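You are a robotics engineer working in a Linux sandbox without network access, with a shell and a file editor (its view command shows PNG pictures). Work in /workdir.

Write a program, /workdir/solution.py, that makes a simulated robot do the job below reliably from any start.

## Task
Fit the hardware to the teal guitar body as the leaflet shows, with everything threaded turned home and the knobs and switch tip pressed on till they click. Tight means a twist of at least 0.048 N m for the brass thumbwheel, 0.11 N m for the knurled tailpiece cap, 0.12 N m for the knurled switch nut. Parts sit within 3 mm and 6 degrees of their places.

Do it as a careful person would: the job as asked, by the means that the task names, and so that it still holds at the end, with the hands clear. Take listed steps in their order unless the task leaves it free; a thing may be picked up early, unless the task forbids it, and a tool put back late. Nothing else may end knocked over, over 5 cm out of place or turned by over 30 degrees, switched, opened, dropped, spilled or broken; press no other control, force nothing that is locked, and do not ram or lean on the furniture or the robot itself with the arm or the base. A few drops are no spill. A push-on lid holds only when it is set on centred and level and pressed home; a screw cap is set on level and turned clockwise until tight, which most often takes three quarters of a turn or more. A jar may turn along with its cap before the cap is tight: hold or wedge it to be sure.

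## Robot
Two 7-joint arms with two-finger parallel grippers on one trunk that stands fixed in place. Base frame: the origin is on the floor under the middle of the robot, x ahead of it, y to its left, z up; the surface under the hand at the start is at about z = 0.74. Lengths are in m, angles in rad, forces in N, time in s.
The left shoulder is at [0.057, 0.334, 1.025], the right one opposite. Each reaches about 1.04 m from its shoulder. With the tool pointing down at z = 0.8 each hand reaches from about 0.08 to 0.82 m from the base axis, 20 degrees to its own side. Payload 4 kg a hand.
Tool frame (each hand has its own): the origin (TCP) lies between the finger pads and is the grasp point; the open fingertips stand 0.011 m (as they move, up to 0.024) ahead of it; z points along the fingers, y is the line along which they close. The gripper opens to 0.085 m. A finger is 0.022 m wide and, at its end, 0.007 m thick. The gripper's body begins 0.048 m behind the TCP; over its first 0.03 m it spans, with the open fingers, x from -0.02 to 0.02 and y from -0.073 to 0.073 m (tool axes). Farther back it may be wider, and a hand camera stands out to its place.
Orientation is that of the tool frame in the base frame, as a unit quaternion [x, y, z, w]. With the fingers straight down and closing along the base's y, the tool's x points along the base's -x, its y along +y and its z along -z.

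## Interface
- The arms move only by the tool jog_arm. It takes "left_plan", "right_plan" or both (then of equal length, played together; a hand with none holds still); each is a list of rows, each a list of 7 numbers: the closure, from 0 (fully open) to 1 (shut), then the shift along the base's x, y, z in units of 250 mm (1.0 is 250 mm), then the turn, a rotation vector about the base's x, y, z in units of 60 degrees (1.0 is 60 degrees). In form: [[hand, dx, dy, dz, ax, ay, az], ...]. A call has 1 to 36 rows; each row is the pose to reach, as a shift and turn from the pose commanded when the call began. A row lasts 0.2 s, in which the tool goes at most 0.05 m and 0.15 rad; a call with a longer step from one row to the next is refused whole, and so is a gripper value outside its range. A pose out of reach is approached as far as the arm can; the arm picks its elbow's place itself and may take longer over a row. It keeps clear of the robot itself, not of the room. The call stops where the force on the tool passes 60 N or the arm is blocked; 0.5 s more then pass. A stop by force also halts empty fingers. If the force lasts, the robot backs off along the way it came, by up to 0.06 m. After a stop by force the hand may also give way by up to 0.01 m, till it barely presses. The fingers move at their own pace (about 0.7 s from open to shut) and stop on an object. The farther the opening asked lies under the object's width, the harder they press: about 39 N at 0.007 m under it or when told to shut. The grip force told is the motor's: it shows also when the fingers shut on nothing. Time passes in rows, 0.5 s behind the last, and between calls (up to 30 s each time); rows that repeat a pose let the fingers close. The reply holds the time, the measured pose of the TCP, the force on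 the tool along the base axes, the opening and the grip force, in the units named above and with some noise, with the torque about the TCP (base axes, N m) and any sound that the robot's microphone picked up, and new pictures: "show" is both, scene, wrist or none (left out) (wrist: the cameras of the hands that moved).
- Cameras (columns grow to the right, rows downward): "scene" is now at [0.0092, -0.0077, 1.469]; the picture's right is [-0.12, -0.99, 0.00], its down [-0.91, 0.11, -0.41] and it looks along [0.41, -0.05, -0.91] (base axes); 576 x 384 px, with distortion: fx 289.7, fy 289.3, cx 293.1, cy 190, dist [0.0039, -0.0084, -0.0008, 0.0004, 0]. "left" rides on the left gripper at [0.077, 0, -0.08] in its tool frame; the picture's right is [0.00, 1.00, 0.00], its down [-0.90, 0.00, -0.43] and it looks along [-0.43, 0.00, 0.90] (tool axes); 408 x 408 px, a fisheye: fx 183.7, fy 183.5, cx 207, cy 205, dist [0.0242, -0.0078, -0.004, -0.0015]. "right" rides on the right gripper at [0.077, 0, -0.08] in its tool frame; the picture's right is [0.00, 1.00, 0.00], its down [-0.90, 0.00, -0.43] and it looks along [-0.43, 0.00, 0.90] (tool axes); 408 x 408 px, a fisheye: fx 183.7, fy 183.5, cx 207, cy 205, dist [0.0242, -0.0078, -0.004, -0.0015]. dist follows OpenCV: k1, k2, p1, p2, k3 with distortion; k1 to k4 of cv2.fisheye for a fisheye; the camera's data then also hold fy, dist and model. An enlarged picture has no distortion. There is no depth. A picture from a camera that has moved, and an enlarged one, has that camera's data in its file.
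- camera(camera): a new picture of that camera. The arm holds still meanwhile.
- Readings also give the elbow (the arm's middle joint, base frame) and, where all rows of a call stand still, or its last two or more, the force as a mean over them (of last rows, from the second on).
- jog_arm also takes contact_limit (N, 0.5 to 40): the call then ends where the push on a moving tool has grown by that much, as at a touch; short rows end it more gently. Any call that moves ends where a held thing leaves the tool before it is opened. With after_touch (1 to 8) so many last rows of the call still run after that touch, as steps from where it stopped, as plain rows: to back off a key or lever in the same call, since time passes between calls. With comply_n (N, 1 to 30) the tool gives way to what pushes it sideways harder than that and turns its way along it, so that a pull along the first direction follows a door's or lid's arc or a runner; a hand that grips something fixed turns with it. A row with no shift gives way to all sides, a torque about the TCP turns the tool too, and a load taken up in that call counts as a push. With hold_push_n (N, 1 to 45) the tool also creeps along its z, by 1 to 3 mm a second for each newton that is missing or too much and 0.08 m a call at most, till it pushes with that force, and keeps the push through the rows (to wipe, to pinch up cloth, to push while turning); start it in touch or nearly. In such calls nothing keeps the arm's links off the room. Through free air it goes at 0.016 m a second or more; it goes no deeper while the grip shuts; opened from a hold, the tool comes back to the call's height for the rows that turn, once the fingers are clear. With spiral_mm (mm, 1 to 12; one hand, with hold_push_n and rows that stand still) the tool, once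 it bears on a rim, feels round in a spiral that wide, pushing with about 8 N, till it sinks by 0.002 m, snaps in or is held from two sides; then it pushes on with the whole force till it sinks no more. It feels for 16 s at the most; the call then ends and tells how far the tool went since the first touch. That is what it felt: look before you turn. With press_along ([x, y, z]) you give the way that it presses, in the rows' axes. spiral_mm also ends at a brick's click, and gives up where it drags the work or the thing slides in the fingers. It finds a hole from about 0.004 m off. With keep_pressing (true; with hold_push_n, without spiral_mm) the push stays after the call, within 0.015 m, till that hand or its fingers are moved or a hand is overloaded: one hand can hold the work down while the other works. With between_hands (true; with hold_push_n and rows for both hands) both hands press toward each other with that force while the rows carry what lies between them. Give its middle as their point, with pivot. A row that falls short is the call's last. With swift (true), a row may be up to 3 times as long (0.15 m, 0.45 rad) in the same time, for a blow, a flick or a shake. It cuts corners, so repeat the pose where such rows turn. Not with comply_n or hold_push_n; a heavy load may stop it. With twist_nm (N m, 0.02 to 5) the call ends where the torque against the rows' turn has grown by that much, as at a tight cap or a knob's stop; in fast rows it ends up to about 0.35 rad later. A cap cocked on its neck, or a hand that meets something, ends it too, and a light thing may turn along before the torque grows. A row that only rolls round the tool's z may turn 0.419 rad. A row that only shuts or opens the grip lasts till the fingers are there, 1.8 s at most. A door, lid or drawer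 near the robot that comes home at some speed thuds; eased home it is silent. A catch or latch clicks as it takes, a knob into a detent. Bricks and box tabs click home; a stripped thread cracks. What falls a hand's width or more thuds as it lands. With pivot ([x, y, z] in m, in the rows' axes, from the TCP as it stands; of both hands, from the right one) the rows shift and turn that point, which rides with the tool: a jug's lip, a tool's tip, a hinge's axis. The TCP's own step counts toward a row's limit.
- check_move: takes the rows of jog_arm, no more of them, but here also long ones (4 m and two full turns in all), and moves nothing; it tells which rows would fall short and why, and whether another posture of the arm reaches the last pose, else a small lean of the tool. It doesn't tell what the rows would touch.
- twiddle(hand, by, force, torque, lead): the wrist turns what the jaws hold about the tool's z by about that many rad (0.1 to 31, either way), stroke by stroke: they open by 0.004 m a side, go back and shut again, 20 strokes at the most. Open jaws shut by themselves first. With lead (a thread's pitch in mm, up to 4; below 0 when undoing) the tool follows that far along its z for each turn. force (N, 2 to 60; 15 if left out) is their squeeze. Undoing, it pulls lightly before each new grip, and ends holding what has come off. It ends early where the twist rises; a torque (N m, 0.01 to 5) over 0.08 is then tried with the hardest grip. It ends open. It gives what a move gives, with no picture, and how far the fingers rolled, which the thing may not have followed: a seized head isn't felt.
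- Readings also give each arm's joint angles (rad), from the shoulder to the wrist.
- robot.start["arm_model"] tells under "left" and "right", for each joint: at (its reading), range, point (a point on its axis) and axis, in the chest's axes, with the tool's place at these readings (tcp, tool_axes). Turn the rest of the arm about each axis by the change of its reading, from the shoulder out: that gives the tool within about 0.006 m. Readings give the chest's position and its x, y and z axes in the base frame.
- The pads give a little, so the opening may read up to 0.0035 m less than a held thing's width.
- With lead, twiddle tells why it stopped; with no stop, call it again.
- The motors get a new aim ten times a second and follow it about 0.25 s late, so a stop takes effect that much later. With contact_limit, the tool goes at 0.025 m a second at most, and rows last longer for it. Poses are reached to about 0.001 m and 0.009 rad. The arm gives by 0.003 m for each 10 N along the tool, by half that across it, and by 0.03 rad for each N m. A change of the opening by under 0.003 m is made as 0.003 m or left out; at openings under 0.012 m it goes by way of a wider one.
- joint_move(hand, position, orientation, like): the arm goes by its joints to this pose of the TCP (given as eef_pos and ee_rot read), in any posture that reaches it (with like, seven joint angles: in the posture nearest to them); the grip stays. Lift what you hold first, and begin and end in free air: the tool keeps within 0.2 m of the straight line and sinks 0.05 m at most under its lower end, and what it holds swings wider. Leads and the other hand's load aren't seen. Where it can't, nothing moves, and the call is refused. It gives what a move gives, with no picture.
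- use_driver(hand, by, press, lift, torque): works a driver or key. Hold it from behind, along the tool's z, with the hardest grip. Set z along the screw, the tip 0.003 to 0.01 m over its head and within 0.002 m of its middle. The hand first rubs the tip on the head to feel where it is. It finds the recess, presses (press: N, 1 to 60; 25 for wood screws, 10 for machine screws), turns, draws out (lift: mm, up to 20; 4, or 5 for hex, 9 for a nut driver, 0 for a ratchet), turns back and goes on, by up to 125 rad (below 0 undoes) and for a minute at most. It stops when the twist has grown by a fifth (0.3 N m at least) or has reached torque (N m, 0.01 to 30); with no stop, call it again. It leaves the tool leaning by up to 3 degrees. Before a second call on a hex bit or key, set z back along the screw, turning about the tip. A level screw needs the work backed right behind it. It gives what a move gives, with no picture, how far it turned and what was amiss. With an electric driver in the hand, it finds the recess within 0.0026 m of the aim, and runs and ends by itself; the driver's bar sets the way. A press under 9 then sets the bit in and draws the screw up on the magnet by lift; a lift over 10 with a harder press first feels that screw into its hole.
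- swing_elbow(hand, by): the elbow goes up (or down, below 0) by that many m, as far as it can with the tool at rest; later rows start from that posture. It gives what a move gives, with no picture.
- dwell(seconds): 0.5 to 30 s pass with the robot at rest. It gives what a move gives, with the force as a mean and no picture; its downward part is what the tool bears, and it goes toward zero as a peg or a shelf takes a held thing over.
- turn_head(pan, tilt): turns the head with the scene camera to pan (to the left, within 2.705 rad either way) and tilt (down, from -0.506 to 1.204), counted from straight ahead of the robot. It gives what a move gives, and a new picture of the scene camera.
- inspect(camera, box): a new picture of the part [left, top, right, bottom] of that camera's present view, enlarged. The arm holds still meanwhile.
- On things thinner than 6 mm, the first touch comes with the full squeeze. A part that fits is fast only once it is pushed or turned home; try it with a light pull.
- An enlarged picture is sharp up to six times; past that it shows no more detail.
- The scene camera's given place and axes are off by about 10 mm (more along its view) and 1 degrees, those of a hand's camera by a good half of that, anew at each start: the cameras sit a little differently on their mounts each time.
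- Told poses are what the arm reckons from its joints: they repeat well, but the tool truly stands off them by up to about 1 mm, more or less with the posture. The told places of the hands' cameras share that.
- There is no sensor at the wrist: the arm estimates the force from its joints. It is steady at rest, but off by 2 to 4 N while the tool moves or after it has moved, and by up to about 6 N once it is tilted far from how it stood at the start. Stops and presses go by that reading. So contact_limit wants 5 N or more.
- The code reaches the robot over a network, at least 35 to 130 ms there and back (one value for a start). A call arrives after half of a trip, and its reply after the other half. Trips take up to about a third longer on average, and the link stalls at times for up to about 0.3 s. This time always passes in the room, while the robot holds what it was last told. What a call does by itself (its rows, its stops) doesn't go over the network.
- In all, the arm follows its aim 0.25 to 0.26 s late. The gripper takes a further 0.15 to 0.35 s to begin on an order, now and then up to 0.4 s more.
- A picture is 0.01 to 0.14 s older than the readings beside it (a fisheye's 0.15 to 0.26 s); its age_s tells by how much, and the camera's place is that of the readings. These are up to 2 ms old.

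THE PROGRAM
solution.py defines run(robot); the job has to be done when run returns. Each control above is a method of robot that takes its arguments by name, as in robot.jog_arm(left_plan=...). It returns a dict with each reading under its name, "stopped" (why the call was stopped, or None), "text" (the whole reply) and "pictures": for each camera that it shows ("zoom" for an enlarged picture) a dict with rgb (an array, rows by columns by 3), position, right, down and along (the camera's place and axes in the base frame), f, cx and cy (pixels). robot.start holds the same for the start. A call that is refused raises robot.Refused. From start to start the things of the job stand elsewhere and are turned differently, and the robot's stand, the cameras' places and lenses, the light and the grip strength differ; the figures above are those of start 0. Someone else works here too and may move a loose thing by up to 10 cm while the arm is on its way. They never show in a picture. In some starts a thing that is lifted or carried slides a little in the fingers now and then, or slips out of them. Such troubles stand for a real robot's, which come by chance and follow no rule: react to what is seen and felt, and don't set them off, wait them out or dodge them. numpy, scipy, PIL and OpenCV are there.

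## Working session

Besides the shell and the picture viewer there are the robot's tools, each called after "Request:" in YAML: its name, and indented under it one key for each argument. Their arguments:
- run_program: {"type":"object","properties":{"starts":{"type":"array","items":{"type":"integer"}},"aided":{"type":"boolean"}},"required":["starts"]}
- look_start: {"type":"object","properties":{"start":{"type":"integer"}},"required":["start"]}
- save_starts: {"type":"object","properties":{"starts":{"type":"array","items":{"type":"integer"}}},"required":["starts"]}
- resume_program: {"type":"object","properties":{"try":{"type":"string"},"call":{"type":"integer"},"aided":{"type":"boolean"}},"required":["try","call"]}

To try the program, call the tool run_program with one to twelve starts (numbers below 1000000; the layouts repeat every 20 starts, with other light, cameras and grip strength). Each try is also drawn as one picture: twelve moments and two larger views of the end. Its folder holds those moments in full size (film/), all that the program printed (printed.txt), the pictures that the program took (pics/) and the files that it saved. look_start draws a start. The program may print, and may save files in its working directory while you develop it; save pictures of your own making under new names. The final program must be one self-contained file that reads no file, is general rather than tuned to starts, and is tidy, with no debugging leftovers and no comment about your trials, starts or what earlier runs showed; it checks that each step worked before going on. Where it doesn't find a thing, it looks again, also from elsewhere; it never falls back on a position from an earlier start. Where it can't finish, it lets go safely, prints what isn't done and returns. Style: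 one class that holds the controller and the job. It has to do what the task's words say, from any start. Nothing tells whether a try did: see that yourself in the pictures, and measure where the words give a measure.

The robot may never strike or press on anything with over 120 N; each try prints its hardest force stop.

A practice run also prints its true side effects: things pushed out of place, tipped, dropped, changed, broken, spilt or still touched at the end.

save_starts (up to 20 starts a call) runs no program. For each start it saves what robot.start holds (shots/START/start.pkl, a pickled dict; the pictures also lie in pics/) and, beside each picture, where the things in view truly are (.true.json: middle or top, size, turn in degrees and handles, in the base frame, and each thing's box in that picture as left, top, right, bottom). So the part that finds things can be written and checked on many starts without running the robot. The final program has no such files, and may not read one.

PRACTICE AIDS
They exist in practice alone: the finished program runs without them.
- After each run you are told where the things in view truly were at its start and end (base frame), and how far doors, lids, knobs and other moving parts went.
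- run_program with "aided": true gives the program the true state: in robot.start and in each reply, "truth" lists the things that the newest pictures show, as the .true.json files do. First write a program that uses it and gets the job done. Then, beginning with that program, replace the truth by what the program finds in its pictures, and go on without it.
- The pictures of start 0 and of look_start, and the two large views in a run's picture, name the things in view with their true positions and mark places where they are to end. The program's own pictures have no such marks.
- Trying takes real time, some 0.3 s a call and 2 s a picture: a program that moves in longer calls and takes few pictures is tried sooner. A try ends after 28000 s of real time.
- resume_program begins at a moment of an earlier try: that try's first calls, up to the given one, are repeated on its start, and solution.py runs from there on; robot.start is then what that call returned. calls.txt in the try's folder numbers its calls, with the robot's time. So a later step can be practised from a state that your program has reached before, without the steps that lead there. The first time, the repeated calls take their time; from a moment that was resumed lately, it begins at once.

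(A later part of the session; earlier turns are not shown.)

```bash
cd /workdir && cat src/fit.py src/see.py
```

```text
# ---------------------------------------------------------------- fitting models to pictures
#
# A sighting holds a view, edge samples of a model, and the chain of poses that carries the samples into the
# camera's frame. A link of the chain is a fixed pose or the name of one that is sought.

def chained(chain, sought):
    T = np.eye(4)
    for link in chain:
        T = T @ (sought[link] if isinstance(link, str) else link)
    return T


def behind_boxes(boxes, eye, points):
    ray = points - eye
    ray = np.where(np.abs(ray) < 1e-9, 1e-9, ray)[:, None]
    a, b = (boxes[:, 0] - eye) / ray, (boxes[:, 1] - eye) / ray
    enter, leave = np.minimum(a, b).max(axis=2), np.maximum(a, b).min(axis=2)
    return ((enter < leave) & (enter < 0.995) & (leave > 0)).any(axis=1)


def sight(view, solids, T, chain=("thing",), step=1.5, others=()):
    """The edges of solids at pose T that this view can show, as a sighting of the poses in `chain`."""
    eye = apply(inverse(T), view.camera[:3, 3])
    points, tangents = all_edges(solids, eye, step)
    keep = in_frame(view.lens, project(view.lens, apply(inverse(view.camera) @ T, points)), -30)
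    points, tangents = points[keep], tangents[keep]
    keep = ~hidden(solids, points, eye)
    for other, at in others:
        M = inverse(at) @ T
        keep &= ~hidden(other, apply(M, points), apply(M, eye), margin=0.3)
    M = inverse(view.tool) @ T
    keep &= ~behind_boxes(gripper_boxes(view.width), apply(M, eye), apply(M, points))
    return Record(view=view, points=points[keep], tangents=tangents[keep], chain=[inverse(view.camera), *chain])


def image_edges(view, M, points, tangents):
    """The samples in the camera's frame, their pixels, the edges' normals there, and which of them can be used."""
    seen = apply(M, points)
    pixels = project(view.lens, seen)
    run = project(view.lens, seen + 0.1 * tangents @ M[:3, :3].T) - pixels
    length = np.linalg.norm(run, axis=1)
    usable = in_frame(view.lens, pixels, 4) & (seen[:, 2] > 20)
    usable &= length > 0.03 * view.lens.fx / np.linalg.norm(seen, axis=1)
    return seen, pixels, run[:, ::-1] * (1, -1) / np.maximum(length, 1e-9)[:, None], usable


def edge_terms(sighting, M, reach):
    """For each usable sample: where it is, how its pixel follows it, how far off its edge lies, and a weight."""
    view = sighting.view
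    seen, pixels, normals, usable = image_edges(view, M, sighting.points, sighting.tangents)
    if usable.sum() < 3:
        return None
    seen, pixels, normals = seen[usable], pixels[usable], normals[usable]
    slope = np.column_stack([((project(view.lens, seen + d) - pixels) * normals).sum(axis=1) / 0.01 for d in 0.01 * np.eye(3)])
    scale = np.linalg.norm(slope, axis=1)
    span = np.maximum(reach * scale, 1.5)
    strength, offset = edge_strength(view, pixels, normals, int(min(np.median(span), 40)) + 1)
    best = np.arange(len(seen)), (strength ** 2 * np.exp(-0.5 * (offset / (0.6 * span[:, None])) ** 2)).argmax(axis=1)
    miss, strength = offset[best], strength[best]
    return Record(seen=seen, slope=slope, miss=miss, usable=usable,
                  weight=strength ** 2 / (1 + (miss / (0.35 * span)) ** 2) ** 2,
                  support=np.minimum(1.25 * strength, 1) * np.exp(-0.5 * (miss / np.maximum(0.4 * scale, 1.0)) ** 2))


def adjust(sightings, sought, priors, reaches):
    """Moves the sought poses till the models' edges lie on those in the pictures, looking less far each round.

    `priors` gives for each of them a pose and its spread along and about that pose's own axes.
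    """
    sought = dict(sought)
    column = {name: slice(6 * i, 6 * i + 6) for i, name in enumerate(priors)}
    for reach in reaches:
        A, b = np.zeros((6 * len(priors),) * 2), np.zeros(6 * len(priors))
        for name, (centre, spread) in priors.items():
            stiffness = np.diag(1 / np.square(spread)) if np.ndim(spread) == 1 else spread
            A[column[name], column[name]] += stiffness
            b[column[name]] += stiffness @ twist_of(inverse(sought[name]) @ centre)
        for s in sightings:
            terms = edge_terms(s, chained(s.chain, sought), reach)
            if terms is None:
                continue
            J = np.zeros((len(terms.miss), len(b)))
            for i, link in enumerate(s.chain):
                if isinstance(link, str) and link in column:
                    M = chained(s.chain[:i + 1], sought)
                    slope = terms.slope @ M[:3, :3]
                    J[:, column[link]] = np.c_[slope, np.cross(apply(inverse(M), terms.seen), slope)]
            weight = terms.weight / max(1.0, reach ** 2)
            A += J.T @ (J * weight[:, None])
            b += J.T @ (weight * terms.miss)
        step = np.linalg.solve(A, b)
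        for name in priors:
            sought[name] = sought[name] @ pose(step[column[name]][:3], step[column[name]][3:])
    return sought


def borne_out(sightings, sought):
    """How well (0 to 1) the pictures bear out each sample of the models' edges."""
    terms = [edge_terms(s, chained(s.chain, sought), 0.6) for s in sightings]
    return np.concatenate([np.zeros(0)] + [t.support for t in terms if t is not None])


def support(sightings, sought):
    """The share of the models' edges that the pictures bear out."""
    samples = borne_out(sightings, sought)
    return float(samples.sum() / max(len(samples), 20))


def edge_field(view, angle, tolerance):
    """How strongly each pixel has an edge with its normal at `angle` within `tolerance` pixels."""
    if not hasattr(view, "field"):
        gx, gy = (cv2.Sobel(view.image, cv2.CV_32F, *d) / 8 for d in ((1, 0), (0, 1)))
        c, s = (cv2.GaussianBlur(v.sum(axis=2), (0, 0), 1.0) for v in (gx * gx - gy * gy, 2 * gx * gy))
        power = np.hypot(c, s) + 1e-6
        level = np.sqrt(power)
        ridge = level > 0.8 * cv2.dilate(level, np.ones((3, 3), np.uint8))
        clear = np.maximum(level - 0.8 * view.grain - 0.5, 0) * ridge
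        view.field = c / power, s / power, clear / (clear + 1.5 + view.grain)
    c, s, clear = view.field
    field = clear * np.clip(2.2 * (c * math.cos(2 * angle) + s * math.sin(2 * angle)) - 1.0, 0, 1)
    size = 2 * max(int(round(tolerance)), 1) + 1
    field = cv2.dilate(field.astype(np.float32), cv2.getStructuringElement(cv2.MORPH_ELLIPSE, (size, size)))
    return cv2.blur(field, (size // 2 * 2 - 1,) * 2)


def best_move(sightings, sought, name, turns, shifts, tolerance):
    """Tries every turn with every shift on one sought pose, in its own axes, and gives the best."""
    scores = np.zeros((len(turns), len(shifts)))
    for s in sightings:
        distance = np.linalg.norm(apply(chained(s.chain, sought), s.points), axis=1).mean() if len(s.points) else 1e9
        fields = np.stack([edge_field(s.view, k * math.pi / 8, tolerance * s.view.lens.fx / distance) for k in range(8)])
        lead = chained(s.chain[:[isinstance(link, str) and link == name for link in s.chain].index(True) + 1], sought)
        for i, turn in enumerate(turns):
            M = chained(s.chain, {**sought, name: sought[name] @ turn})
            seen, _, normals, _ = image_edges(s.view, M, s.points, s.tangents)
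            bins = np.round(np.arctan2(normals[:, 1], normals[:, 0]) * 8 / math.pi).astype(int) % 8
            pixels = project(s.view.lens, (seen + (shifts @ lead[:3, :3].T)[:, None]).astype(np.float32))
            u, v = np.clip(np.round(pixels), 0, np.array(s.view.lens.size) - 1).astype(int).transpose(2, 0, 1)
            scores[i] += (fields[bins, v, u] * in_frame(s.view.lens, pixels)).sum(axis=1)
    i, j = np.unravel_index(scores.argmax(), scores.shape)
    return sought[name] @ shift(*shifts[j]) @ turns[i]


def lattice(x, y, z, step):
    axes = [step * np.arange(-int(n / step), int(n / step) + 1) for n in (x, y, z)]
    return np.stack(np.meshgrid(*axes), axis=-1).reshape(-1, 3)



    # ------------------------------------------------------------ looking

    def camera(self, hand):
        return self.tool(hand) @ CAMERA_MOUNT @ inverse(self.correction[hand])

    def look(self, hand, points=None, margin=8.0):
        """A picture from a hand's camera at rest, enlarged to the points if any are given."""
        if self.state["time"] - self.moved_at < 0.4:
            self.rest()
        if points is None:
            picture = self.call("camera", camera=hand)["pictures"][hand]
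        else:
            seen, size = apply(inverse(self.camera(hand)), np.atleast_2d(points)), np.array(self.fisheye[hand].size)
            pixels = np.clip(project(self.fisheye[hand], seen), 0, size)
            pad = margin * self.fisheye[hand].fx / np.linalg.norm(seen, axis=1).min()
            half = np.clip(np.ptp(pixels, axis=0).max() / 2 + pad, 34, 140)
            middle = np.clip((pixels.min(axis=0) + pixels.max(axis=0)) / 2, half, size - half)
            box = [int(round(v)) for v in (*(middle - half), *(middle + half))]
            picture = self.call("inspect", camera=hand, box=box)["pictures"]["zoom"]
        image, grain = prepare(picture["rgb"])
        told = camera_pose(picture)
        tool = told @ inverse(CAMERA_MOUNT)
        change = tool[:3, 3] - self.tool(hand)[:3, 3]
        self.bias[hand] += change
        self.aim[hand] = shift(*change) @ self.aim[hand]
        return Record(stop=self.moved_at, told=told, tool=tool, camera=told @ inverse(self.correction[hand]),
                      width=self.width(hand), lens=lens_of(picture), rgb=picture["rgb"], image=image, grain=grain)

    def station(self, hand, eye, yaw=0.0, lean=0.0):
        """Takes a hand's camera to `eye`, or as near as there is reach and room."""
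        T = upright((0, 0, 0), yaw, lean)
        T = within_reach(hand, placed(T, np.array(eye, float) - apply(T, CAMERA_MOUNT[:3, 3])), 30)
        self.travel(hand, within_reach(hand, self.raised(hand, T, 15), 10))

    def views_round(self, hand, points, yaw, margin=8.0):
        """Enlarged views of some points from two places, the tool pointing down with that yaw."""
        middle, views = (points.min(axis=0) + points.max(axis=0)) / 2, []
        for offset in ((-28, 50, 190), (12, -50, 190)):
            self.station(hand, middle + apply(spin(z=yaw), offset), yaw)
            views.append(self.look(hand, points, margin))
        return views

    def glimpse_body(self, view):
        """Lays the body's outline over what is teal in a wide picture: its pose and how well it fits."""
        cell, camera = 4.0, view.camera
        x, y = np.meshgrid(np.arange(100, 1000, cell), np.arange(-600, 600, cell), indexing="ij")
        pixels = project(view.lens, apply(inverse(camera), np.dstack([x, y, np.full(x.shape, self.table + 38)])))
        r, g, b = (sample(view.image, pixels) + 3).transpose(2, 0, 1)
        teal = np.clip((g / r - 1.15) / 0.25, 0, 1) * (b < 1.2 * g) * in_frame(view.lens, pixels)
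        best = 0.0, None
        for yaw in np.radians(np.arange(0, 360, 3)):
            corners = apply(spin(z=yaw), OUTLINE)[:, 1::-1] / cell + 65
            shape = cv2.fillPoly(np.zeros((131, 131), np.float32), [np.int32(corners * 16)], 1.0, shift=4)
            template = (2 * shape - cv2.dilate(shape, np.ones((11, 11), np.uint8))) / shape.sum()
            match = cv2.filter2D(teal.astype(np.float32), -1, template, borderType=cv2.BORDER_CONSTANT)
            i = np.unravel_index(match.argmax(), match.shape)
            if match[i] > best[0]:
                best = match[i], shift(x[i], y[i], self.table + BODY_HEIGHT) @ spin(z=yaw)
        return best

    def find_body(self, hand):
        for eye in ((480, 40, 1150), (420, 200, 1180), (420, -120, 1180), (620, 40, 1180)):
            self.station(hand, eye)
            share, T = self.glimpse_body(self.look(hand))
            if share > 0.55:
                return self.move_body(T)
        raise Setback("the guitar body wasn't found")

    def calibrate(self, hand):
        """Finds how the camera truly sits on the hand, from its own fingers and from the body's fittings."""
        fingers, views = [], []
        stops = (((55, -60, 230), 0.0, 85), ((110, 110, 290), 0.0, 50), ((-20, 50, 200), -0.9 * SIDE[hand], 16))
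        for i, (eye, yaw, width) in enumerate(stops):
            self.open_to(hand, width)
            self.station(hand, apply(self.body, eye), yaw)
            self.rest(1.0)
            points, tangents = finger_edges(self.width(hand))
            view = self.look(hand, apply(self.tool(hand), points), 12)
            fingers.append(Record(view=view, points=points, tangents=tangents, chain=["camera", inverse(CAMERA_MOUNT)]))
            for x, y, half in ((0, -105, 72), (-40, 5, 72), (-45, 122, 82)):
                views.append((self.look(hand, apply(self.body, (x, y, 0)), half), f"stop {i}"))
        priors = {"camera": (np.eye(4), [8] * 3 + [0.012] * 3)}
        found = {"camera": best_move(fingers, {"camera": np.eye(4)}, "camera", [np.eye(4)], lattice(15, 15, 18, 1.5), 1.0)}
        found = adjust(fingers, found, priors, (2, 1.5, 1, 0.7, 0.5))
        self.correction[hand] = found["camera"]

        def sightings():
            for view, _ in views:
                view.camera = view.told @ inverse(found["camera"])
            seen = [sight(view, BODY, found["body"], step=2.0) for view, _ in views]
            for s, (view, stop) in zip(seen, views):
                s.chain = ["camera", inverse(view.told), stop, "body"]
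            return seen

        found.update({stop: np.eye(4) for _, stop in views}, body=self.body)
        turns = [spin(z=a) for a in np.radians(np.arange(-4.5, 4.6, 1.5))]
        found["body"] = best_move(sightings(), found, "body", turns, lattice(15, 15, 6, 3.0), 2.0)
        priors["body"] = (found["body"], [5, 5, 5, 1e-4, 1e-4, 0.05])
        for _ in range(8):
            before, found = found, adjust(fingers + sightings(), found, priors, (5, 4, 3, 2, 2, 1.5))
            self.note("round", twist_of(found["camera"]) * [1, 1, 1, 200, 200, 200], twist_of(found["body"]), support(fingers, found), support(sightings(), found))
            if norm(found["body"][:3, 3] - before["body"][:3, 3]) < 0.15:
                break
        priors.update({stop: (np.eye(4), [0.1] * 3 + [1e-6] * 3) for _, stop in views})
        seen = sightings()
        found = adjust(fingers + seen, found, priors, (1.5, 1, 0.7, 0.5, 0.5))
        self.note("calibrated", hand, twist_of(found["camera"]) * [1, 1, 1, 200, 200, 200], twist_of(found["body"]), support(fingers, found), support(seen, found), [found[f"stop {i}"][:3, 3] for i in range(3)])
        if min(support(fingers, found), support(seen, found)) < 0.35:
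            raise Setback(f"the {hand} camera couldn't be calibrated")
        self.correction[hand], self.body = found["camera"], found["body"]
        self.table = self.body[2, 3] - BODY_HEIGHT

    def move_body(self, T):
        """Takes a new pose for the body, and for all that is fitted to it."""
        for seat in self.seats:
            if seat.part:
                seat.part.pose = T @ inverse(self.body) @ seat.part.pose
        self.body = T

    def fitted(self, skip=None):
        return [(seat.kind.solids, seat.part.pose) for seat in self.seats if seat.part and seat is not skip]

    def fit_body(self, views, spot, radius, search, others=()):
        """The body's pose as the things round one spot on it give it, and how well the views bear it out."""
        centre = self.body @ shift(*spot[:2])
        things = [(BODY, self.body)] + (self.fitted() if radius > 100 else [])

        def sightings(at):
            moved = at @ inverse(centre)
            covers = [(solids, moved @ T) for solids, T in self.fitted()]
            seen = []
            for view, (solids, T) in itertools.product(views, things):
                s = sight(view, solids, moved @ T, ("body", inverse(centre) @ T), 1.0 + radius // 100,
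                          [*others, *covers] if solids is BODY else [*others, (BODY, moved @ self.body)])
                near = np.linalg.norm(apply(inverse(centre) @ T, s.points)[:, :2], axis=1) < radius
                s.points, s.tangents = s.points[near], s.tangents[near]
                seen.append(s)
            return seen

        seen, coarse = sightings(centre), search > 8
        turns = [spin(z=a) for a in np.radians(np.arange(-4.5, 4.6, 1.5) if coarse else [0])]
        start = best_move(seen, {"body": centre}, "body", turns, lattice(search, search, 0, 2 if coarse else 0.5), 1.5 if coarse else 0.3)
        priors = {"body": (start, [3, 3, 0.7, 1e-5, 1e-5, 0.03 if coarse else 0.003])}
        found = adjust(seen, {"body": start}, priors, (3, 2, 1.5) if coarse else (1.5, 1))
        seen = sightings(found["body"])
        found = adjust(seen, found, priors, (1, 0.7, 0.5))
        return found["body"] @ inverse(centre) @ self.body, support(seen, found)

    def refind_body(self, hand):
        self.find_body(hand)
        views = []
        for eye in ((55, -60, 290), (20, 90, 290)):
            self.station(hand, apply(self.body, eye))
            views += [self.look(hand, apply(self.body, (-30, y, 0)), 105) for y in (-70, 100)]
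        body, fit = self.fit_body(views, np.zeros(2), 250, 16)
        self.note("body refound", twist_of(body), fit)
        self.show("body", views, [(BODY, body)])
        if fit < 0.3:
            raise Setback("the guitar body wasn't made out")
        self.move_body(body)

    def survey(self, hand, low, high, height=370.0):
        """Enlarged pictures of a rectangle of the bench from three places above it."""
        counts = np.ceil((high - low) / 175 - 0.05).astype(int)
        size, views = (high - low) / counts, []
        for offset in ((0.055, -0.26), (0.055, 0.26), (-0.16, 0)):
            self.station(hand, (*((low + high) / 2 + height * np.array(offset)), self.table + height))
            for cell in np.ndindex(*counts):
                corners = [(*(low + size * np.add(cell, c)), self.table + 12) for c in np.ndindex(2, 2)]
                views.append(self.look(hand, corners, 3))
        return views

    def side_of(self, hand):
        """The stretch of bench beside the body that holds a hand's parts."""
        near, far = (200, 510) if hand == "left" else (-545, -215)
        return self.body[:2, 3] + (-200, near), self.body[:2, 3] + (315, far)

    def floors(self, spot=None):
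        over_body = spot is not None and beyond_rim(self.body, spot) < 130
        return [self.table, self.table + BOARD_HEIGHT] + [self.body[2, 3]] * over_body

    def possible(self, kind, T):
        """Whether a part could be there: borne by something, in nothing else, and not taken for one there before."""
        filling, middle = filling_of(kind, T), middle_of(kind, T)
        taken = inside(BODY, apply(inverse(self.body), filling), 0.5) * 2.5
        for part in self.parts:
            if part.pose is not None:
                taken += inside(part.kind.solids, apply(inverse(part.pose), filling), 0.5)
        errors = sum(other is kind and norm(middle - spot) < 5 for other, spot in self.mirages)
        return taken.mean() < 0.25 and errors < 2 and self.headroom([outline_of(kind, T)], [3]).min() < 11

    def as_it_fell(self, part, T):
        """Which way up a part is that looks the same either way, judging by the way in which it has toppled."""
        if part.sided:
            axis = part.last_pose[:3, 2]
            return righted(part.kind, T, axis - 0.05 * UP * (axis @ (middle_of(part.kind, T) - middle_of(part.kind, part.last_pose))))
        return righted(part.kind, T, UP + 0.3 * unit(T[:3, 3] - self.boards[part.kind.hand][:3, 3]))

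    def seek(self, chart, views, parts, floors, effort=0, least=0.38):
        """Gives those parts their poses that a survey shows."""
        for found in find_parts(chart, views, [part.kind for part in parts], floors, self.possible, effort, least):
            part = next(part for part in parts if part.kind is found.kind and part.pose is None)
            part.pose = self.as_it_fell(part, found.pose)
            self.note("found", part.kind.name, middle_of(part.kind, part.pose), "tilt", math.degrees(tilt_of(part.pose)), "fit", found.support, "effort", effort)

    def take_stock(self, hand):
        """Finds the board, the parts and the rag on one side."""
        low, high = self.side_of(hand)
        self.open_to(hand, FULL_OPEN)
        views = self.survey(hand, low, high)
        chart = chart_of(views, low - 15, high + 15, self.table + 14)
        board, fit = find_board(chart, views, self.table)
        if fit < 0.3:
            raise Setback(f"the {hand} board wasn't found")
        self.boards[hand] = placed(board, (*board[:2, 3], self.table))
        self.fixtures += find_rag(views, low, high + (150, 0), self.table)
        self.seek(chart, views, [part for part in self.parts if part.kind.hand == hand and part.pose is None], self.floors())
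        self.show("stock", views, [(p.kind.solids, p.pose) for p in self.parts if p.pose is not None and p.kind.hand == hand])

    def search(self, hand, part):
        """Looks for a part round where it was last seen, then farther, then all over; less fussily each time."""
        centre, height = self.body[:2, 3], 370 - 30 * (part.misses % 3)
        areas = [(*self.side_of(hand), height, 1), (centre + (-200, -20), centre + (230, 230), height, 1),
                 (centre + (-200, -230), centre + (230, 20), height, 1)]
        if part.last_pose is not None:
            spot = middle_of(part.kind, part.last_pose)[:2]
            areas = [(spot - r, spot + r, h, 2) for r, h in ((85, 270), (170, 340))] + areas
        self.open_to(hand, FULL_OPEN)
        for low, high, height, most in areas:
            views = self.survey(hand, low, high, height)
            chart = chart_of(views, low - 15, high + 15, self.table + 14)
            for effort in range(1, most + 1):
                if part.pose is None:
                    self.seek(chart, views, [part], self.floors((low + high) / 2), effort, max(0.63 - 0.08 * part.searches, 0.38))
            self.show("search", views, [(part.kind.solids, part.pose)] * (part.pose is not None))
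            if part.pose is not None:
                return
        self.dropped = part
        part.misses += 1
        part.searches += 1
        raise Setback(f"the {part.kind.name} wasn't found")
```

```bash
cd /workdir && cat src/motion.py
```

```text
# ---------------------------------------------------------------- the arms and their holds

HANDS = ("left", "right")
SIDE = {"left": 1, "right": -1}
SHOULDER = {"left": np.array([57.0, 334.0, 1025.0]), "right": np.array([57.0, -334.0, 1025.0])}
UPPER_ARM, FOREARM, WRIST = 421.0, 314.0, 309.0
DOWN = spin(x=math.pi)
FULL_OPEN = 85.0
LEAST_BITE = 3.9
NUDGE = 20.0
CAMERA_MOUNT = shift(77, 0, -80) @ spin(y=-0.4451) @ spin(z=math.pi / 2)


def upright(p, yaw=0.0, lean=0.0):
    """The tool pointing down at p, its camera toward `yaw`; a lean above 0 brings the camera lower."""
    return placed(spin(z=yaw) @ spin(y=lean) @ DOWN, p)


def split_yaw(T):
    """A tool's yaw, and the turn that then tips it from straight down."""
    q = Rotation.from_matrix((T @ DOWN)[:3, :3]).as_quat()
    yaw = wrap(2 * math.atan2(q[2], q[3]))
    return yaw, turn_of(spin(z=-yaw) @ T @ DOWN)


def easy_yaw(hand, p):
    """The yaw that leaves the wrist's last joint in the middle of its range."""
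    return heading(p - SHOULDER[hand]) - 0.3 * SIDE[hand]


def to_wrist(hand, T):
    return T[:3, 3] - WRIST * T[:3, 2] - SHOULDER[hand]


def within_reach(hand, T, spare=0.0):
    """T, moved toward the shoulder or away from it till the arm is neither stretched out, folded up nor bolt upright."""
    reach = to_wrist(hand, T)
    least, most = (leg(stretch, reach[2]) for stretch in (270 + spare, 730 - spare))
    least = max(least, 63 + leg(FOREARM, leg(UPPER_ARM, 63) - reach[2]))
    return shift(*(reach[:2] * (np.clip(norm(reach[:2]), least, most) / norm(reach[:2]) - 1))) @ T


def strain(hand, T):
    """How awkward a pose of the tool is for the arm."""
    reach = to_wrist(hand, T)
    stretch = norm(reach)
    if not 275 < stretch < 726:
        return math.inf
    out = reach / stretch
    over = UP - out * out[2]
    cos = (stretch ** 2 + FOREARM ** 2 - UPPER_ARM ** 2) / (2 * stretch * FOREARM)
    forearm = (cos * out - math.sqrt(1 - cos ** 2) * over / norm(over)) @ T[:3, :3]
    bend, wound = math.acos(np.clip(forearm[2], -1, 1)), abs(wrap(heading(forearm) + 0.3 * SIDE[hand]))
    return (0.3 * max(stretch - 700, 0) + 0.05 * max(340 - stretch, 0) + 0.3 * wound + 8 * max(wound - 2.2, 0)
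            + 12 * max(0.5 - bend, bend - 1.8, 0))


def righted(kind, T, up=UP):
    """The pose of a part that looks the same upside down, taken with its top toward `up`."""
    return upended(kind, T) if kind.flips and T[:3, 2] @ up < 0 else T


def landing(kind, in_hand, width, daring=1.0):
    """How best to lean a hand that sets a part down: the way up in the tool's frame, the tilt left, and a cost."""
    axis, length = in_hand[:3, 2], in_hand[:3, 0] * (not kind.round)
    start = unit(length * length[2] - UP)
    slant, way = math.acos(np.clip(axis @ start, -1, 1)), unit(axis - start * (axis @ start) + (1e-6, 0, 0))
    turns = np.linspace(0, min(slant, daring * np.interp(way[0], (-0.9, -0.3, 0.3, 0.9), (0.52, 0.95, 0.95, 1.19))), 18)
    ups = np.outer(np.cos(turns), start) + np.outer(np.sin(turns), way)
    leans = np.arccos(np.clip(-ups[:, 2], -1, 1))
    corners = gripper_boxes(width + 3)[:, list(np.ndindex(2, 2, 2)), np.arange(3)].reshape(-1, 3)
    falls = np.maximum((outline_of(kind, in_hand) @ ups.T).min(axis=0) - (corners @ ups.T).min(axis=0) + 0.5, 0)
    tilts, topples = np.degrees(slant - turns), 173 - math.degrees(math.atan2(kind.span, kind.height))
    costs = np.where(tilts <= kind.rights, 3 * tilts / kind.rights, np.where(tilts > topples, 70 - tilts / 8, 14 + np.abs(tilts - 90) / 8))
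    costs += 1.5 * leans + 1.2 * falls
    best = costs.argmin()
    return Record(up=ups[best], tilt=tilts[best], fall=falls[best], cost=costs[best])


def faces_of(kind):
    """The pairs of walls that the pads can take: the turn that faces them, their span, half sizes and middle height."""
    (a, b), rise, middle = kind.half, (kind.wall[1] - kind.wall[0]) / 2, sum(kind.wall) / 2
    ends = [(spin(x=t), kind.height - 0.3, (a, b), kind.height / 2) for t in (math.pi / 2, -math.pi / 2) if rise > 2]
    if kind.round:
        return [(spin(z=t), kind.span, (0, rise), middle) for t in np.arange(24) * math.pi / 12] + ends
    faces = [(spin(z=t), kind.span, (a, rise), middle) for t in (0, math.pi)] + ends
    return faces + [(spin(z=t), 2 * a - 0.4, (b, rise), middle) for t in (math.pi / 2, -math.pi / 2) if a < 36]


def grasps_of(kind, T):
    """The ways to take a part from above, with their costs; a `direct` one lets it go straight to its place."""
    grasps = []
    for (face, span, halves, middle), quarter, pitch in itertools.product(faces_of(kind), range(4), (0, 12, -12, 24, -24, 36, -36)):
        base, lean = shift(z=middle) @ face @ spin(y=quarter * math.pi / 2), spin(y=math.radians(pitch))
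        finger = lean @ shift(z=tip_reach(span)) @ DOWN
        across, deep = halves[::-1] if quarter % 2 else halves
        rise = (T @ base @ finger)[2, :3]
        if rise[2] > -0.75 or (quarter and abs(rise[1]) > 0.5):
            continue
        direct, best = base[2, 2] > 0.9 and abs(pitch) <= 24, kind.bite if base[2, 2] > 0.9 else 8
        cost = 12 * abs(rise[1]) * kind.round + 2 * max(-rise[0], 0) + abs(pitch) / (5 if direct else 24) + 2.5 * (span > 60)
        for along in (x for x in (0, 2, -2, 4, -4, 7, -7, 16, -16) if abs(x) <= across + 7 and (abs(x) != 2 or quarter)):
            brim = apply(base, [(np.clip(along + x, -across, across), 0, deep) for x in (-7, 7)])
            for bite in [best] + [b for b in (9, 7, 5, 4, 3, 2.2, 1.6) if b < best - 0.3]:
                hold = base @ shift(along, 0, deep - bite) @ finger
                overlap = tip_reach(span) - apply(inverse(hold), brim)[:, 2].min()
                if overlap < LEAST_BITE:
                    break
                price = cost + abs(along) / 8 + 0.5 * max(abs(along) - across, 0) + 0.3 * (best - bite) + 8 / bite - 8 / best
                price += 1.5 * max(5 - overlap, 0) + (0 if direct else 10 + landing(kind, inverse(hold), span).cost)
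                grasps += [Record(tool=T @ hold, widths=(span + 2 * gap, span), squeeze=0, direct=direct, cost=price + more)
                           for gap, more in ((5, 0), (2.2, 1.5))]
    return grasps


def between_pads(kind, T):
    """A part's pose in the tool's frame once the pads have squared and centred it."""
    middle, axes = middle_of(kind, T) * (1, 0, 1), T[:3, :3]
    if kind.round and abs(axes[1, 2]) < 0.8:
        turn = np.cross(axes[:, 2], axes[:, 2] * (1, 0, 1))
    else:
        face = axes[:, np.abs(axes[1]).argmax()]
        turn = np.cross(face, (0, np.sign(face[1]), 0))
    return placed(pose(turn=turn) @ T, middle) @ shift(z=-kind.height / 2)


class Setback(Exception):
    """A step didn't come out as it should."""


class GuitarJob:
    """Drives the robot and does the job."""

    def __init__(self, robot):
        self.robot, self.state = robot, robot.start
        self.fisheye = {h: lens_of(robot.start["pictures"][h]) for h in HANDS}
        self.correction = {h: np.eye(4) for h in HANDS}
        self.bias = {h: np.zeros(3) for h in HANDS}
        self.aim = {h: self.tool(h) for h in HANDS}
        self.closure, self.held = dict.fromkeys(HANDS, 0.0), dict.fromkeys(HANDS)
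        self.moved_at, self.clicks, self.balks = -1.0, 0, 0
        self.working, self.cramped = set(HANDS), set()
        self.table = 740.0
        self.body, self.nudged = shift(470, 40, self.table + BODY_HEIGHT), np.zeros(3)
        self.boards, self.fixtures, self.mirages, self.dropped = {}, [], [], None
        self.seats = leaflet_steps()
        self.parts = [Record(kind=seat.kind, pose=None, last_pose=None, in_hand=None, sided=False, misses=0, searches=0) for seat in self.seats]

    # ------------------------------------------------------------ moving

    def call(self, name, **arguments):
        try:
            return getattr(self.robot, name)(**arguments)
        except self.robot.Refused as refusal:
            raise Setback(f"the robot refused a call: {refusal}") from refusal

    def act(self, name, **arguments):
        self.state = self.call(name, **arguments)
        self.moved_at = self.state["time"]
        self.clicks += any(line.startswith("heard") and "snap" in line for line in self.state["text"].splitlines())
        self.note_reply(name)
        return self.state["stopped"]

    def rest(self, seconds=0.5):
        self.state = self.call("dwell", seconds=seconds)

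    def tool(self, hand):
        T = shift(*(1000 * np.array(self.state[hand + "_eef_pos"]) + self.bias[hand]))
        T[:3, :3] = Rotation.from_quat(self.state[hand + "_ee_rot"]).as_matrix()
        return T

    def width(self, hand):
        return 1000 * self.state[hand + "_width"]

    def jog(self, hand, poses, closures=None, **options):
        """Plays poses as rows, which count from the pose last aimed at. Tells why it was stopped, if it was."""
        start = self.aim[hand]
        rows = [[closure, *((T[:3, 3] - start[:3, 3]) / 250), *(turn_of(T @ inverse(start)) * 3 / math.pi)]
                for T, closure in zip(poses, closures or [self.closure[hand]] * len(poses))]
        stopped = self.act("jog_arm", **{hand + "_plan": rows}, **options)
        self.aim[hand] = self.tool(hand) if stopped else poses[-1]
        if stopped and self.held[hand] and not self.holding(hand):
            raise Setback(f"the {self.held[hand].kind.name} slipped out of the fingers")
        return stopped

    def feel(self, hand, goal, step=2.5, tries=3, limit=6.0):
        """Goes straight toward a pose, slowly, till something pushes back. Tells how far short the tool stays.

        The force reading is rough, so a stop far short of the pose is believed only if the tool gets no farther.
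        """
        start = self.aim[hand]
        way = goal[:3, 3] - start[:3, 3]
        count = min(max(math.ceil(norm(way) / step), math.ceil(norm(turn_of(goal @ inverse(start))) / 0.03), 1), 36)
        stopped = self.jog(hand, [between(start, goal, (i + 1) / count) for i in range(count)], contact_limit=limit)
        short = float((goal[:3, 3] - self.tool(hand)[:3, 3]) @ unit(way))
        if stopped and "row's line" in stopped:
            self.aim[hand] = between(goal, start, short / max(norm(way), 1e-6))
        return self.feel(hand, goal, step, tries - 1, limit) if tries > 1 and 3.5 < short < norm(way) - 1.5 else short

    def path(self, hand, goals, pace):
        """Eased rows through the goals, turning the way round that keeps the wrist off its stops."""
        here = self.aim[hand]
        yaw, tip = split_yaw(here)
        wound = easy_yaw(hand, here[:3, 3]) - SIDE[hand] * self.state[hand + "_joint angles"][6]
        knots = [np.r_[here[:3, 3], wound + wrap(yaw - wound), tip]]
        for T in goals:
            yaw, tip = split_yaw(T)
            centre = knots[-1][3] if abs(wrap(yaw - knots[-1][3])) < 0.15 else easy_yaw(hand, T[:3, 3])
            knots.append(np.r_[T[:3, 3], centre + wrap(yaw - centre), tip])
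        knots = np.array(knots)
        steps = np.diff(knots, axis=0)
        turns = np.abs(steps[:, 3]) + np.linalg.norm(steps[:, 4:], axis=1)
        marks = np.r_[0, np.cumsum(np.maximum(np.linalg.norm(steps[:, :3], axis=1) / (47 * pace), turns / 0.14) + 1e-6)]
        count = math.ceil(marks[-1] + 0.9) if marks[-1] > 0.3 else 1
        speeds = np.minimum(1, 0.55 * np.minimum(np.arange(count) + 1, count - np.arange(count)))
        along = np.cumsum(speeds) / speeds.sum() * marks[-1]
        rows = np.column_stack([np.interp(along, marks, column) for column in knots.T])
        return [placed(spin(z=row[3]) @ pose(turn=row[4:]) @ DOWN, row[:3]) for row in rows]

    def move(self, hand, *goals, pace=1.0):
        """Goes through free air."""
        poses = self.path(hand, goals, pace)
        while poses:
            count = next((i for i, T in enumerate(poses[:36]) if norm(turn_of(T @ inverse(self.aim[hand]))) > 2.8), 36)
            stopped = self.jog(hand, poses[:count])
            if stopped:
                raise Setback(f"the {hand} arm was stopped: {stopped}")
            poses = poses[count:]
        miss = self.tool(hand) @ inverse(self.aim[hand])
        off = norm(self.tool(hand)[:3, 3] - self.aim[hand][:3, 3]) + 100 * norm(turn_of(miss))
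        self.aim[hand] = between(self.aim[hand], self.tool(hand), 0.5 if off < 5 else 1)
        if off > 15:
            self.cramped.add(hand)
            raise Setback(f"the {hand} arm fell {off:.0f} mm short")

    def open_to(self, hand, width):
        """Sets the opening that the fingers take with the next move."""
        self.closure[hand] = float(np.clip(1 - width / FULL_OPEN, 0, 1))

    def grip(self, hand, width):
        self.open_to(hand, width)
        self.jog(hand, [self.aim[hand]])

    def holding(self, hand):
        part = self.held[hand]
        if part is None or self.state[hand + "_grasp_force"] < 1.2:
            return False
        return (6 if part.kind is PAD else part.span - 3) < self.width(hand) < part.span + 2.4

    # ------------------------------------------------------------ keeping clear

    def prisms(self, skip):
        """What stands on the bench: outlines, their heights, and the extra berth that each is given."""
        found = [prism(outline_of_solids(BOARD, T)) for T in self.boards.values()] + self.fixtures
        found += [prism(outline_of_solids(CABINET, shift(*T[:3, 3]))) for hand, T in self.boards.items() if hand == "right"]
        found += [(apply(self.body, rim)[:, :2], self.body[2, 3] - depth, 3.0) for rim, depth in ((FACE, 0), (OUTLINE, POCKET_DEPTH))]
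        found += [prism(outline_of_solids([s], self.body), 1.5) for s in FITTINGS]
        return found + [prism(outline_of(p.kind, p.pose)) for p in self.parts if p.pose is not None and p is not skip]

    def headroom(self, clouds, margins, skip=None):
        """For each margin, how high each cloud of points stands over whatever is on the bench within it."""
        spots = np.vstack(clouds)[:, :2]
        low, prisms, rooms = spots.min(axis=0), sorted(self.prisms(skip), key=lambda entry: entry[1]), []
        cells = [tuple(np.round(cloud[:, :2] - low).astype(int).T) for cloud in clouds]
        for margin in margins:
            relief = np.full(np.ceil(spots.max(axis=0) - low).astype(int) + 1, self.table, np.float32)
            for outline, top, berth in prisms:
                corners = [np.int32((outline - low)[:, ::-1] * 8)]
                cv2.fillPoly(relief, corners, float(top), shift=3)
                cv2.polylines(relief, corners, True, float(top), max(int(2 * (margin + berth)), 1), shift=3)
            rooms.append([(cloud[:, 2] - relief[cell]).min() for cloud, cell in zip(clouds, cells)])
        return np.array(rooms)

    def bulk(self, hand):
        """Points on a hand and on what it holds, in the tool's frame."""
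        held = self.held[hand]
        if held is None:
            return gripper_skin(FULL_OPEN * (1 - self.closure[hand]))
        return np.vstack([gripper_skin(held.span), outline_of(held.kind, held.in_hand)])

    def raised(self, hand, T, room, margin=8.0):
        """T, or as far above it as gives the hand and its load that much room below."""
        return shift(z=max(room - self.headroom([apply(T, self.bulk(hand))], [margin]).min(), 0)) @ T

    def travel(self, hand, goal):
        """Goes up, across and down to a pose, over all that stands on the way."""
        here, bulk = self.aim[hand], self.bulk(hand)
        floor = max(here[2, 3], goal[2, 3])
        ends = [placed(T, (*T[:2, 3], floor)) for T in (here, goal)]
        clouds = [apply(T, bulk[::3]) for T in ends + self.path(hand, ends, 0.4)[::2] if abs(T[2, 3] - floor) < 1]
        far = norm(goal[:2, 3] - here[:2, 3]) > 130 or norm(turn_of(goal @ inverse(here))) > 0.2
        rise = max((25 if far else 10) - self.headroom(clouds, [20 if far else 6]).min(), 0)
        self.move(hand, *(within_reach(hand, shift(z=rise) @ T) for T in ends), goal)
        self.lift_elbow(hand)

    def carry(self, hand, goal):
        """Takes a held part to a pose, slowly and low over whatever it passes, so that it can't fall far."""
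        here, bulk = self.aim[hand], self.bulk(hand)
        poses = [here] + [within_reach(hand, T, 3) for T in self.path(hand, [goal], 0.25)]
        spots = np.array([T[:3, 3] for T in poses])
        room = 13 + self.held[hand].kind.half[0] / 6
        needs = spots[:, 2] + room - self.headroom([apply(T, bulk) for T in poses], [14])[0]
        along = np.cumsum(np.r_[0, np.linalg.norm(np.diff(spots[:, :2], axis=0), axis=1) + 3])
        heights = (needs - 0.8 * np.abs(along - along[:, None])).max(axis=1)
        self.move(hand, *(within_reach(hand, placed(T, (*T[:2, 3], z))) for T, z in zip(poses, heights)), goal, pace=0.5)
        self.lift_elbow(hand)

    def lift_elbow(self, hand):
        """Brings an elbow that has sagged back up, away from what stands on the bench."""
        reach = to_wrist(hand, self.tool(hand))
        out, along = unit(reach), (norm(reach) ** 2 + UPPER_ARM ** 2 - FOREARM ** 2) / (2 * norm(reach))
        sag = SHOULDER[hand][2] + along * out[2] + leg(UPPER_ARM, along) * norm(out[:2]) - 1000 * self.state[hand + "_elbow"][2]
        if sag > 45:
            self.act("swing_elbow", hand=hand, by=min(sag - 15, 200) / 1000)
            self.note("elbow lifted", sag, self.state[hand + "_joint angles"], self.tool(hand)[:3, 3] - self.aim[hand][:3, 3])
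            self.aim[hand] = self.tool(hand)

    def back_off(self, hand, distance=25.0):
        """Draws the hand back and up, keeping the pads in their planes, even if it has to be started twice."""
        goal = within_reach(hand, self.aim[hand] @ shift(distance * self.aim[hand][2, 0], 0, -distance))
        if self.jog(hand, self.path(hand, [goal], 0.25)):
            self.move(hand, goal, pace=0.25)

    def choose(self, hand, options, skip=None):
        """The cheapest of some poses of the tool in which the hand fits among the things, open as wide as each says."""
        for option in options:
            option.cost += strain(hand, option.tool)
        options, best = sorted(options, key=lambda option: option.cost), Record(cost=math.inf)
        skins = {widths: np.vstack([gripper_skin(w) for w in widths]) for widths in {option.widths for option in options}}
        while options and options[0].cost < best.cost:
            some, options = options[:80], options[80:]
            rooms = self.headroom([apply(option.tool, skins[option.widths]) for option in some], (0.5, 1.5, 3, 6), skip)
            cramp = np.array([[6], [3], [1], [0]]) + np.where(rooms > -1.2, 3 * np.maximum(-rooms, 0), np.inf)
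            for option, cost in zip(some, cramp.min(axis=0)):
                option.cost += cost
            best = min([best] + some, key=lambda option: option.cost)
        return best if best.cost < math.inf else None

    def park(self, hand):
        self.travel(hand, upright((420, self.body[1, 3] * 0.5 + SIDE[hand] * 440, self.table + 280)))
        self.working.discard(hand)

    def unwind(self, hand):
        """If an arm has got into an odd posture, takes it back into the one that it began in."""
        angles = self.state[hand + "_joint angles"]
        if hand in self.cramped or abs(angles[0]) > 2.2 or angles[5] < 0:
            spot = np.array([450, self.body[1, 3] * 0.5 + SIDE[hand] * 250, self.table + 300])
            high = within_reach(hand, upright((*self.aim[hand][:2, 3], spot[2]), split_yaw(self.aim[hand])[0]), 20)
            self.jog(hand, self.path(hand, [shift(z=40) @ self.aim[hand], high], 0.6))
            self.cramped.discard(hand)
            if self.tool(hand)[2, 3] > self.table + 200:
                orientation = Rotation.from_matrix(upright(spot, easy_yaw(hand, spot))[:3, :3]).as_quat()
                self.act("joint_move", hand=hand, position=(spot / 1000).tolist(), orientation=orientation.tolist(),
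                         like=[*self.robot.start[hand + "_joint angles"][:6], 0.0])
                self.note("unwound", angles, self.state[hand + "_joint angles"])
            self.aim[hand] = self.tool(hand)

    def take_turn(self, hand):
        """Gets the other hand out of the way."""
        for other in self.working - {hand}:
            self.park(other)
        self.working.add(hand)
        self.unwind(hand)
```

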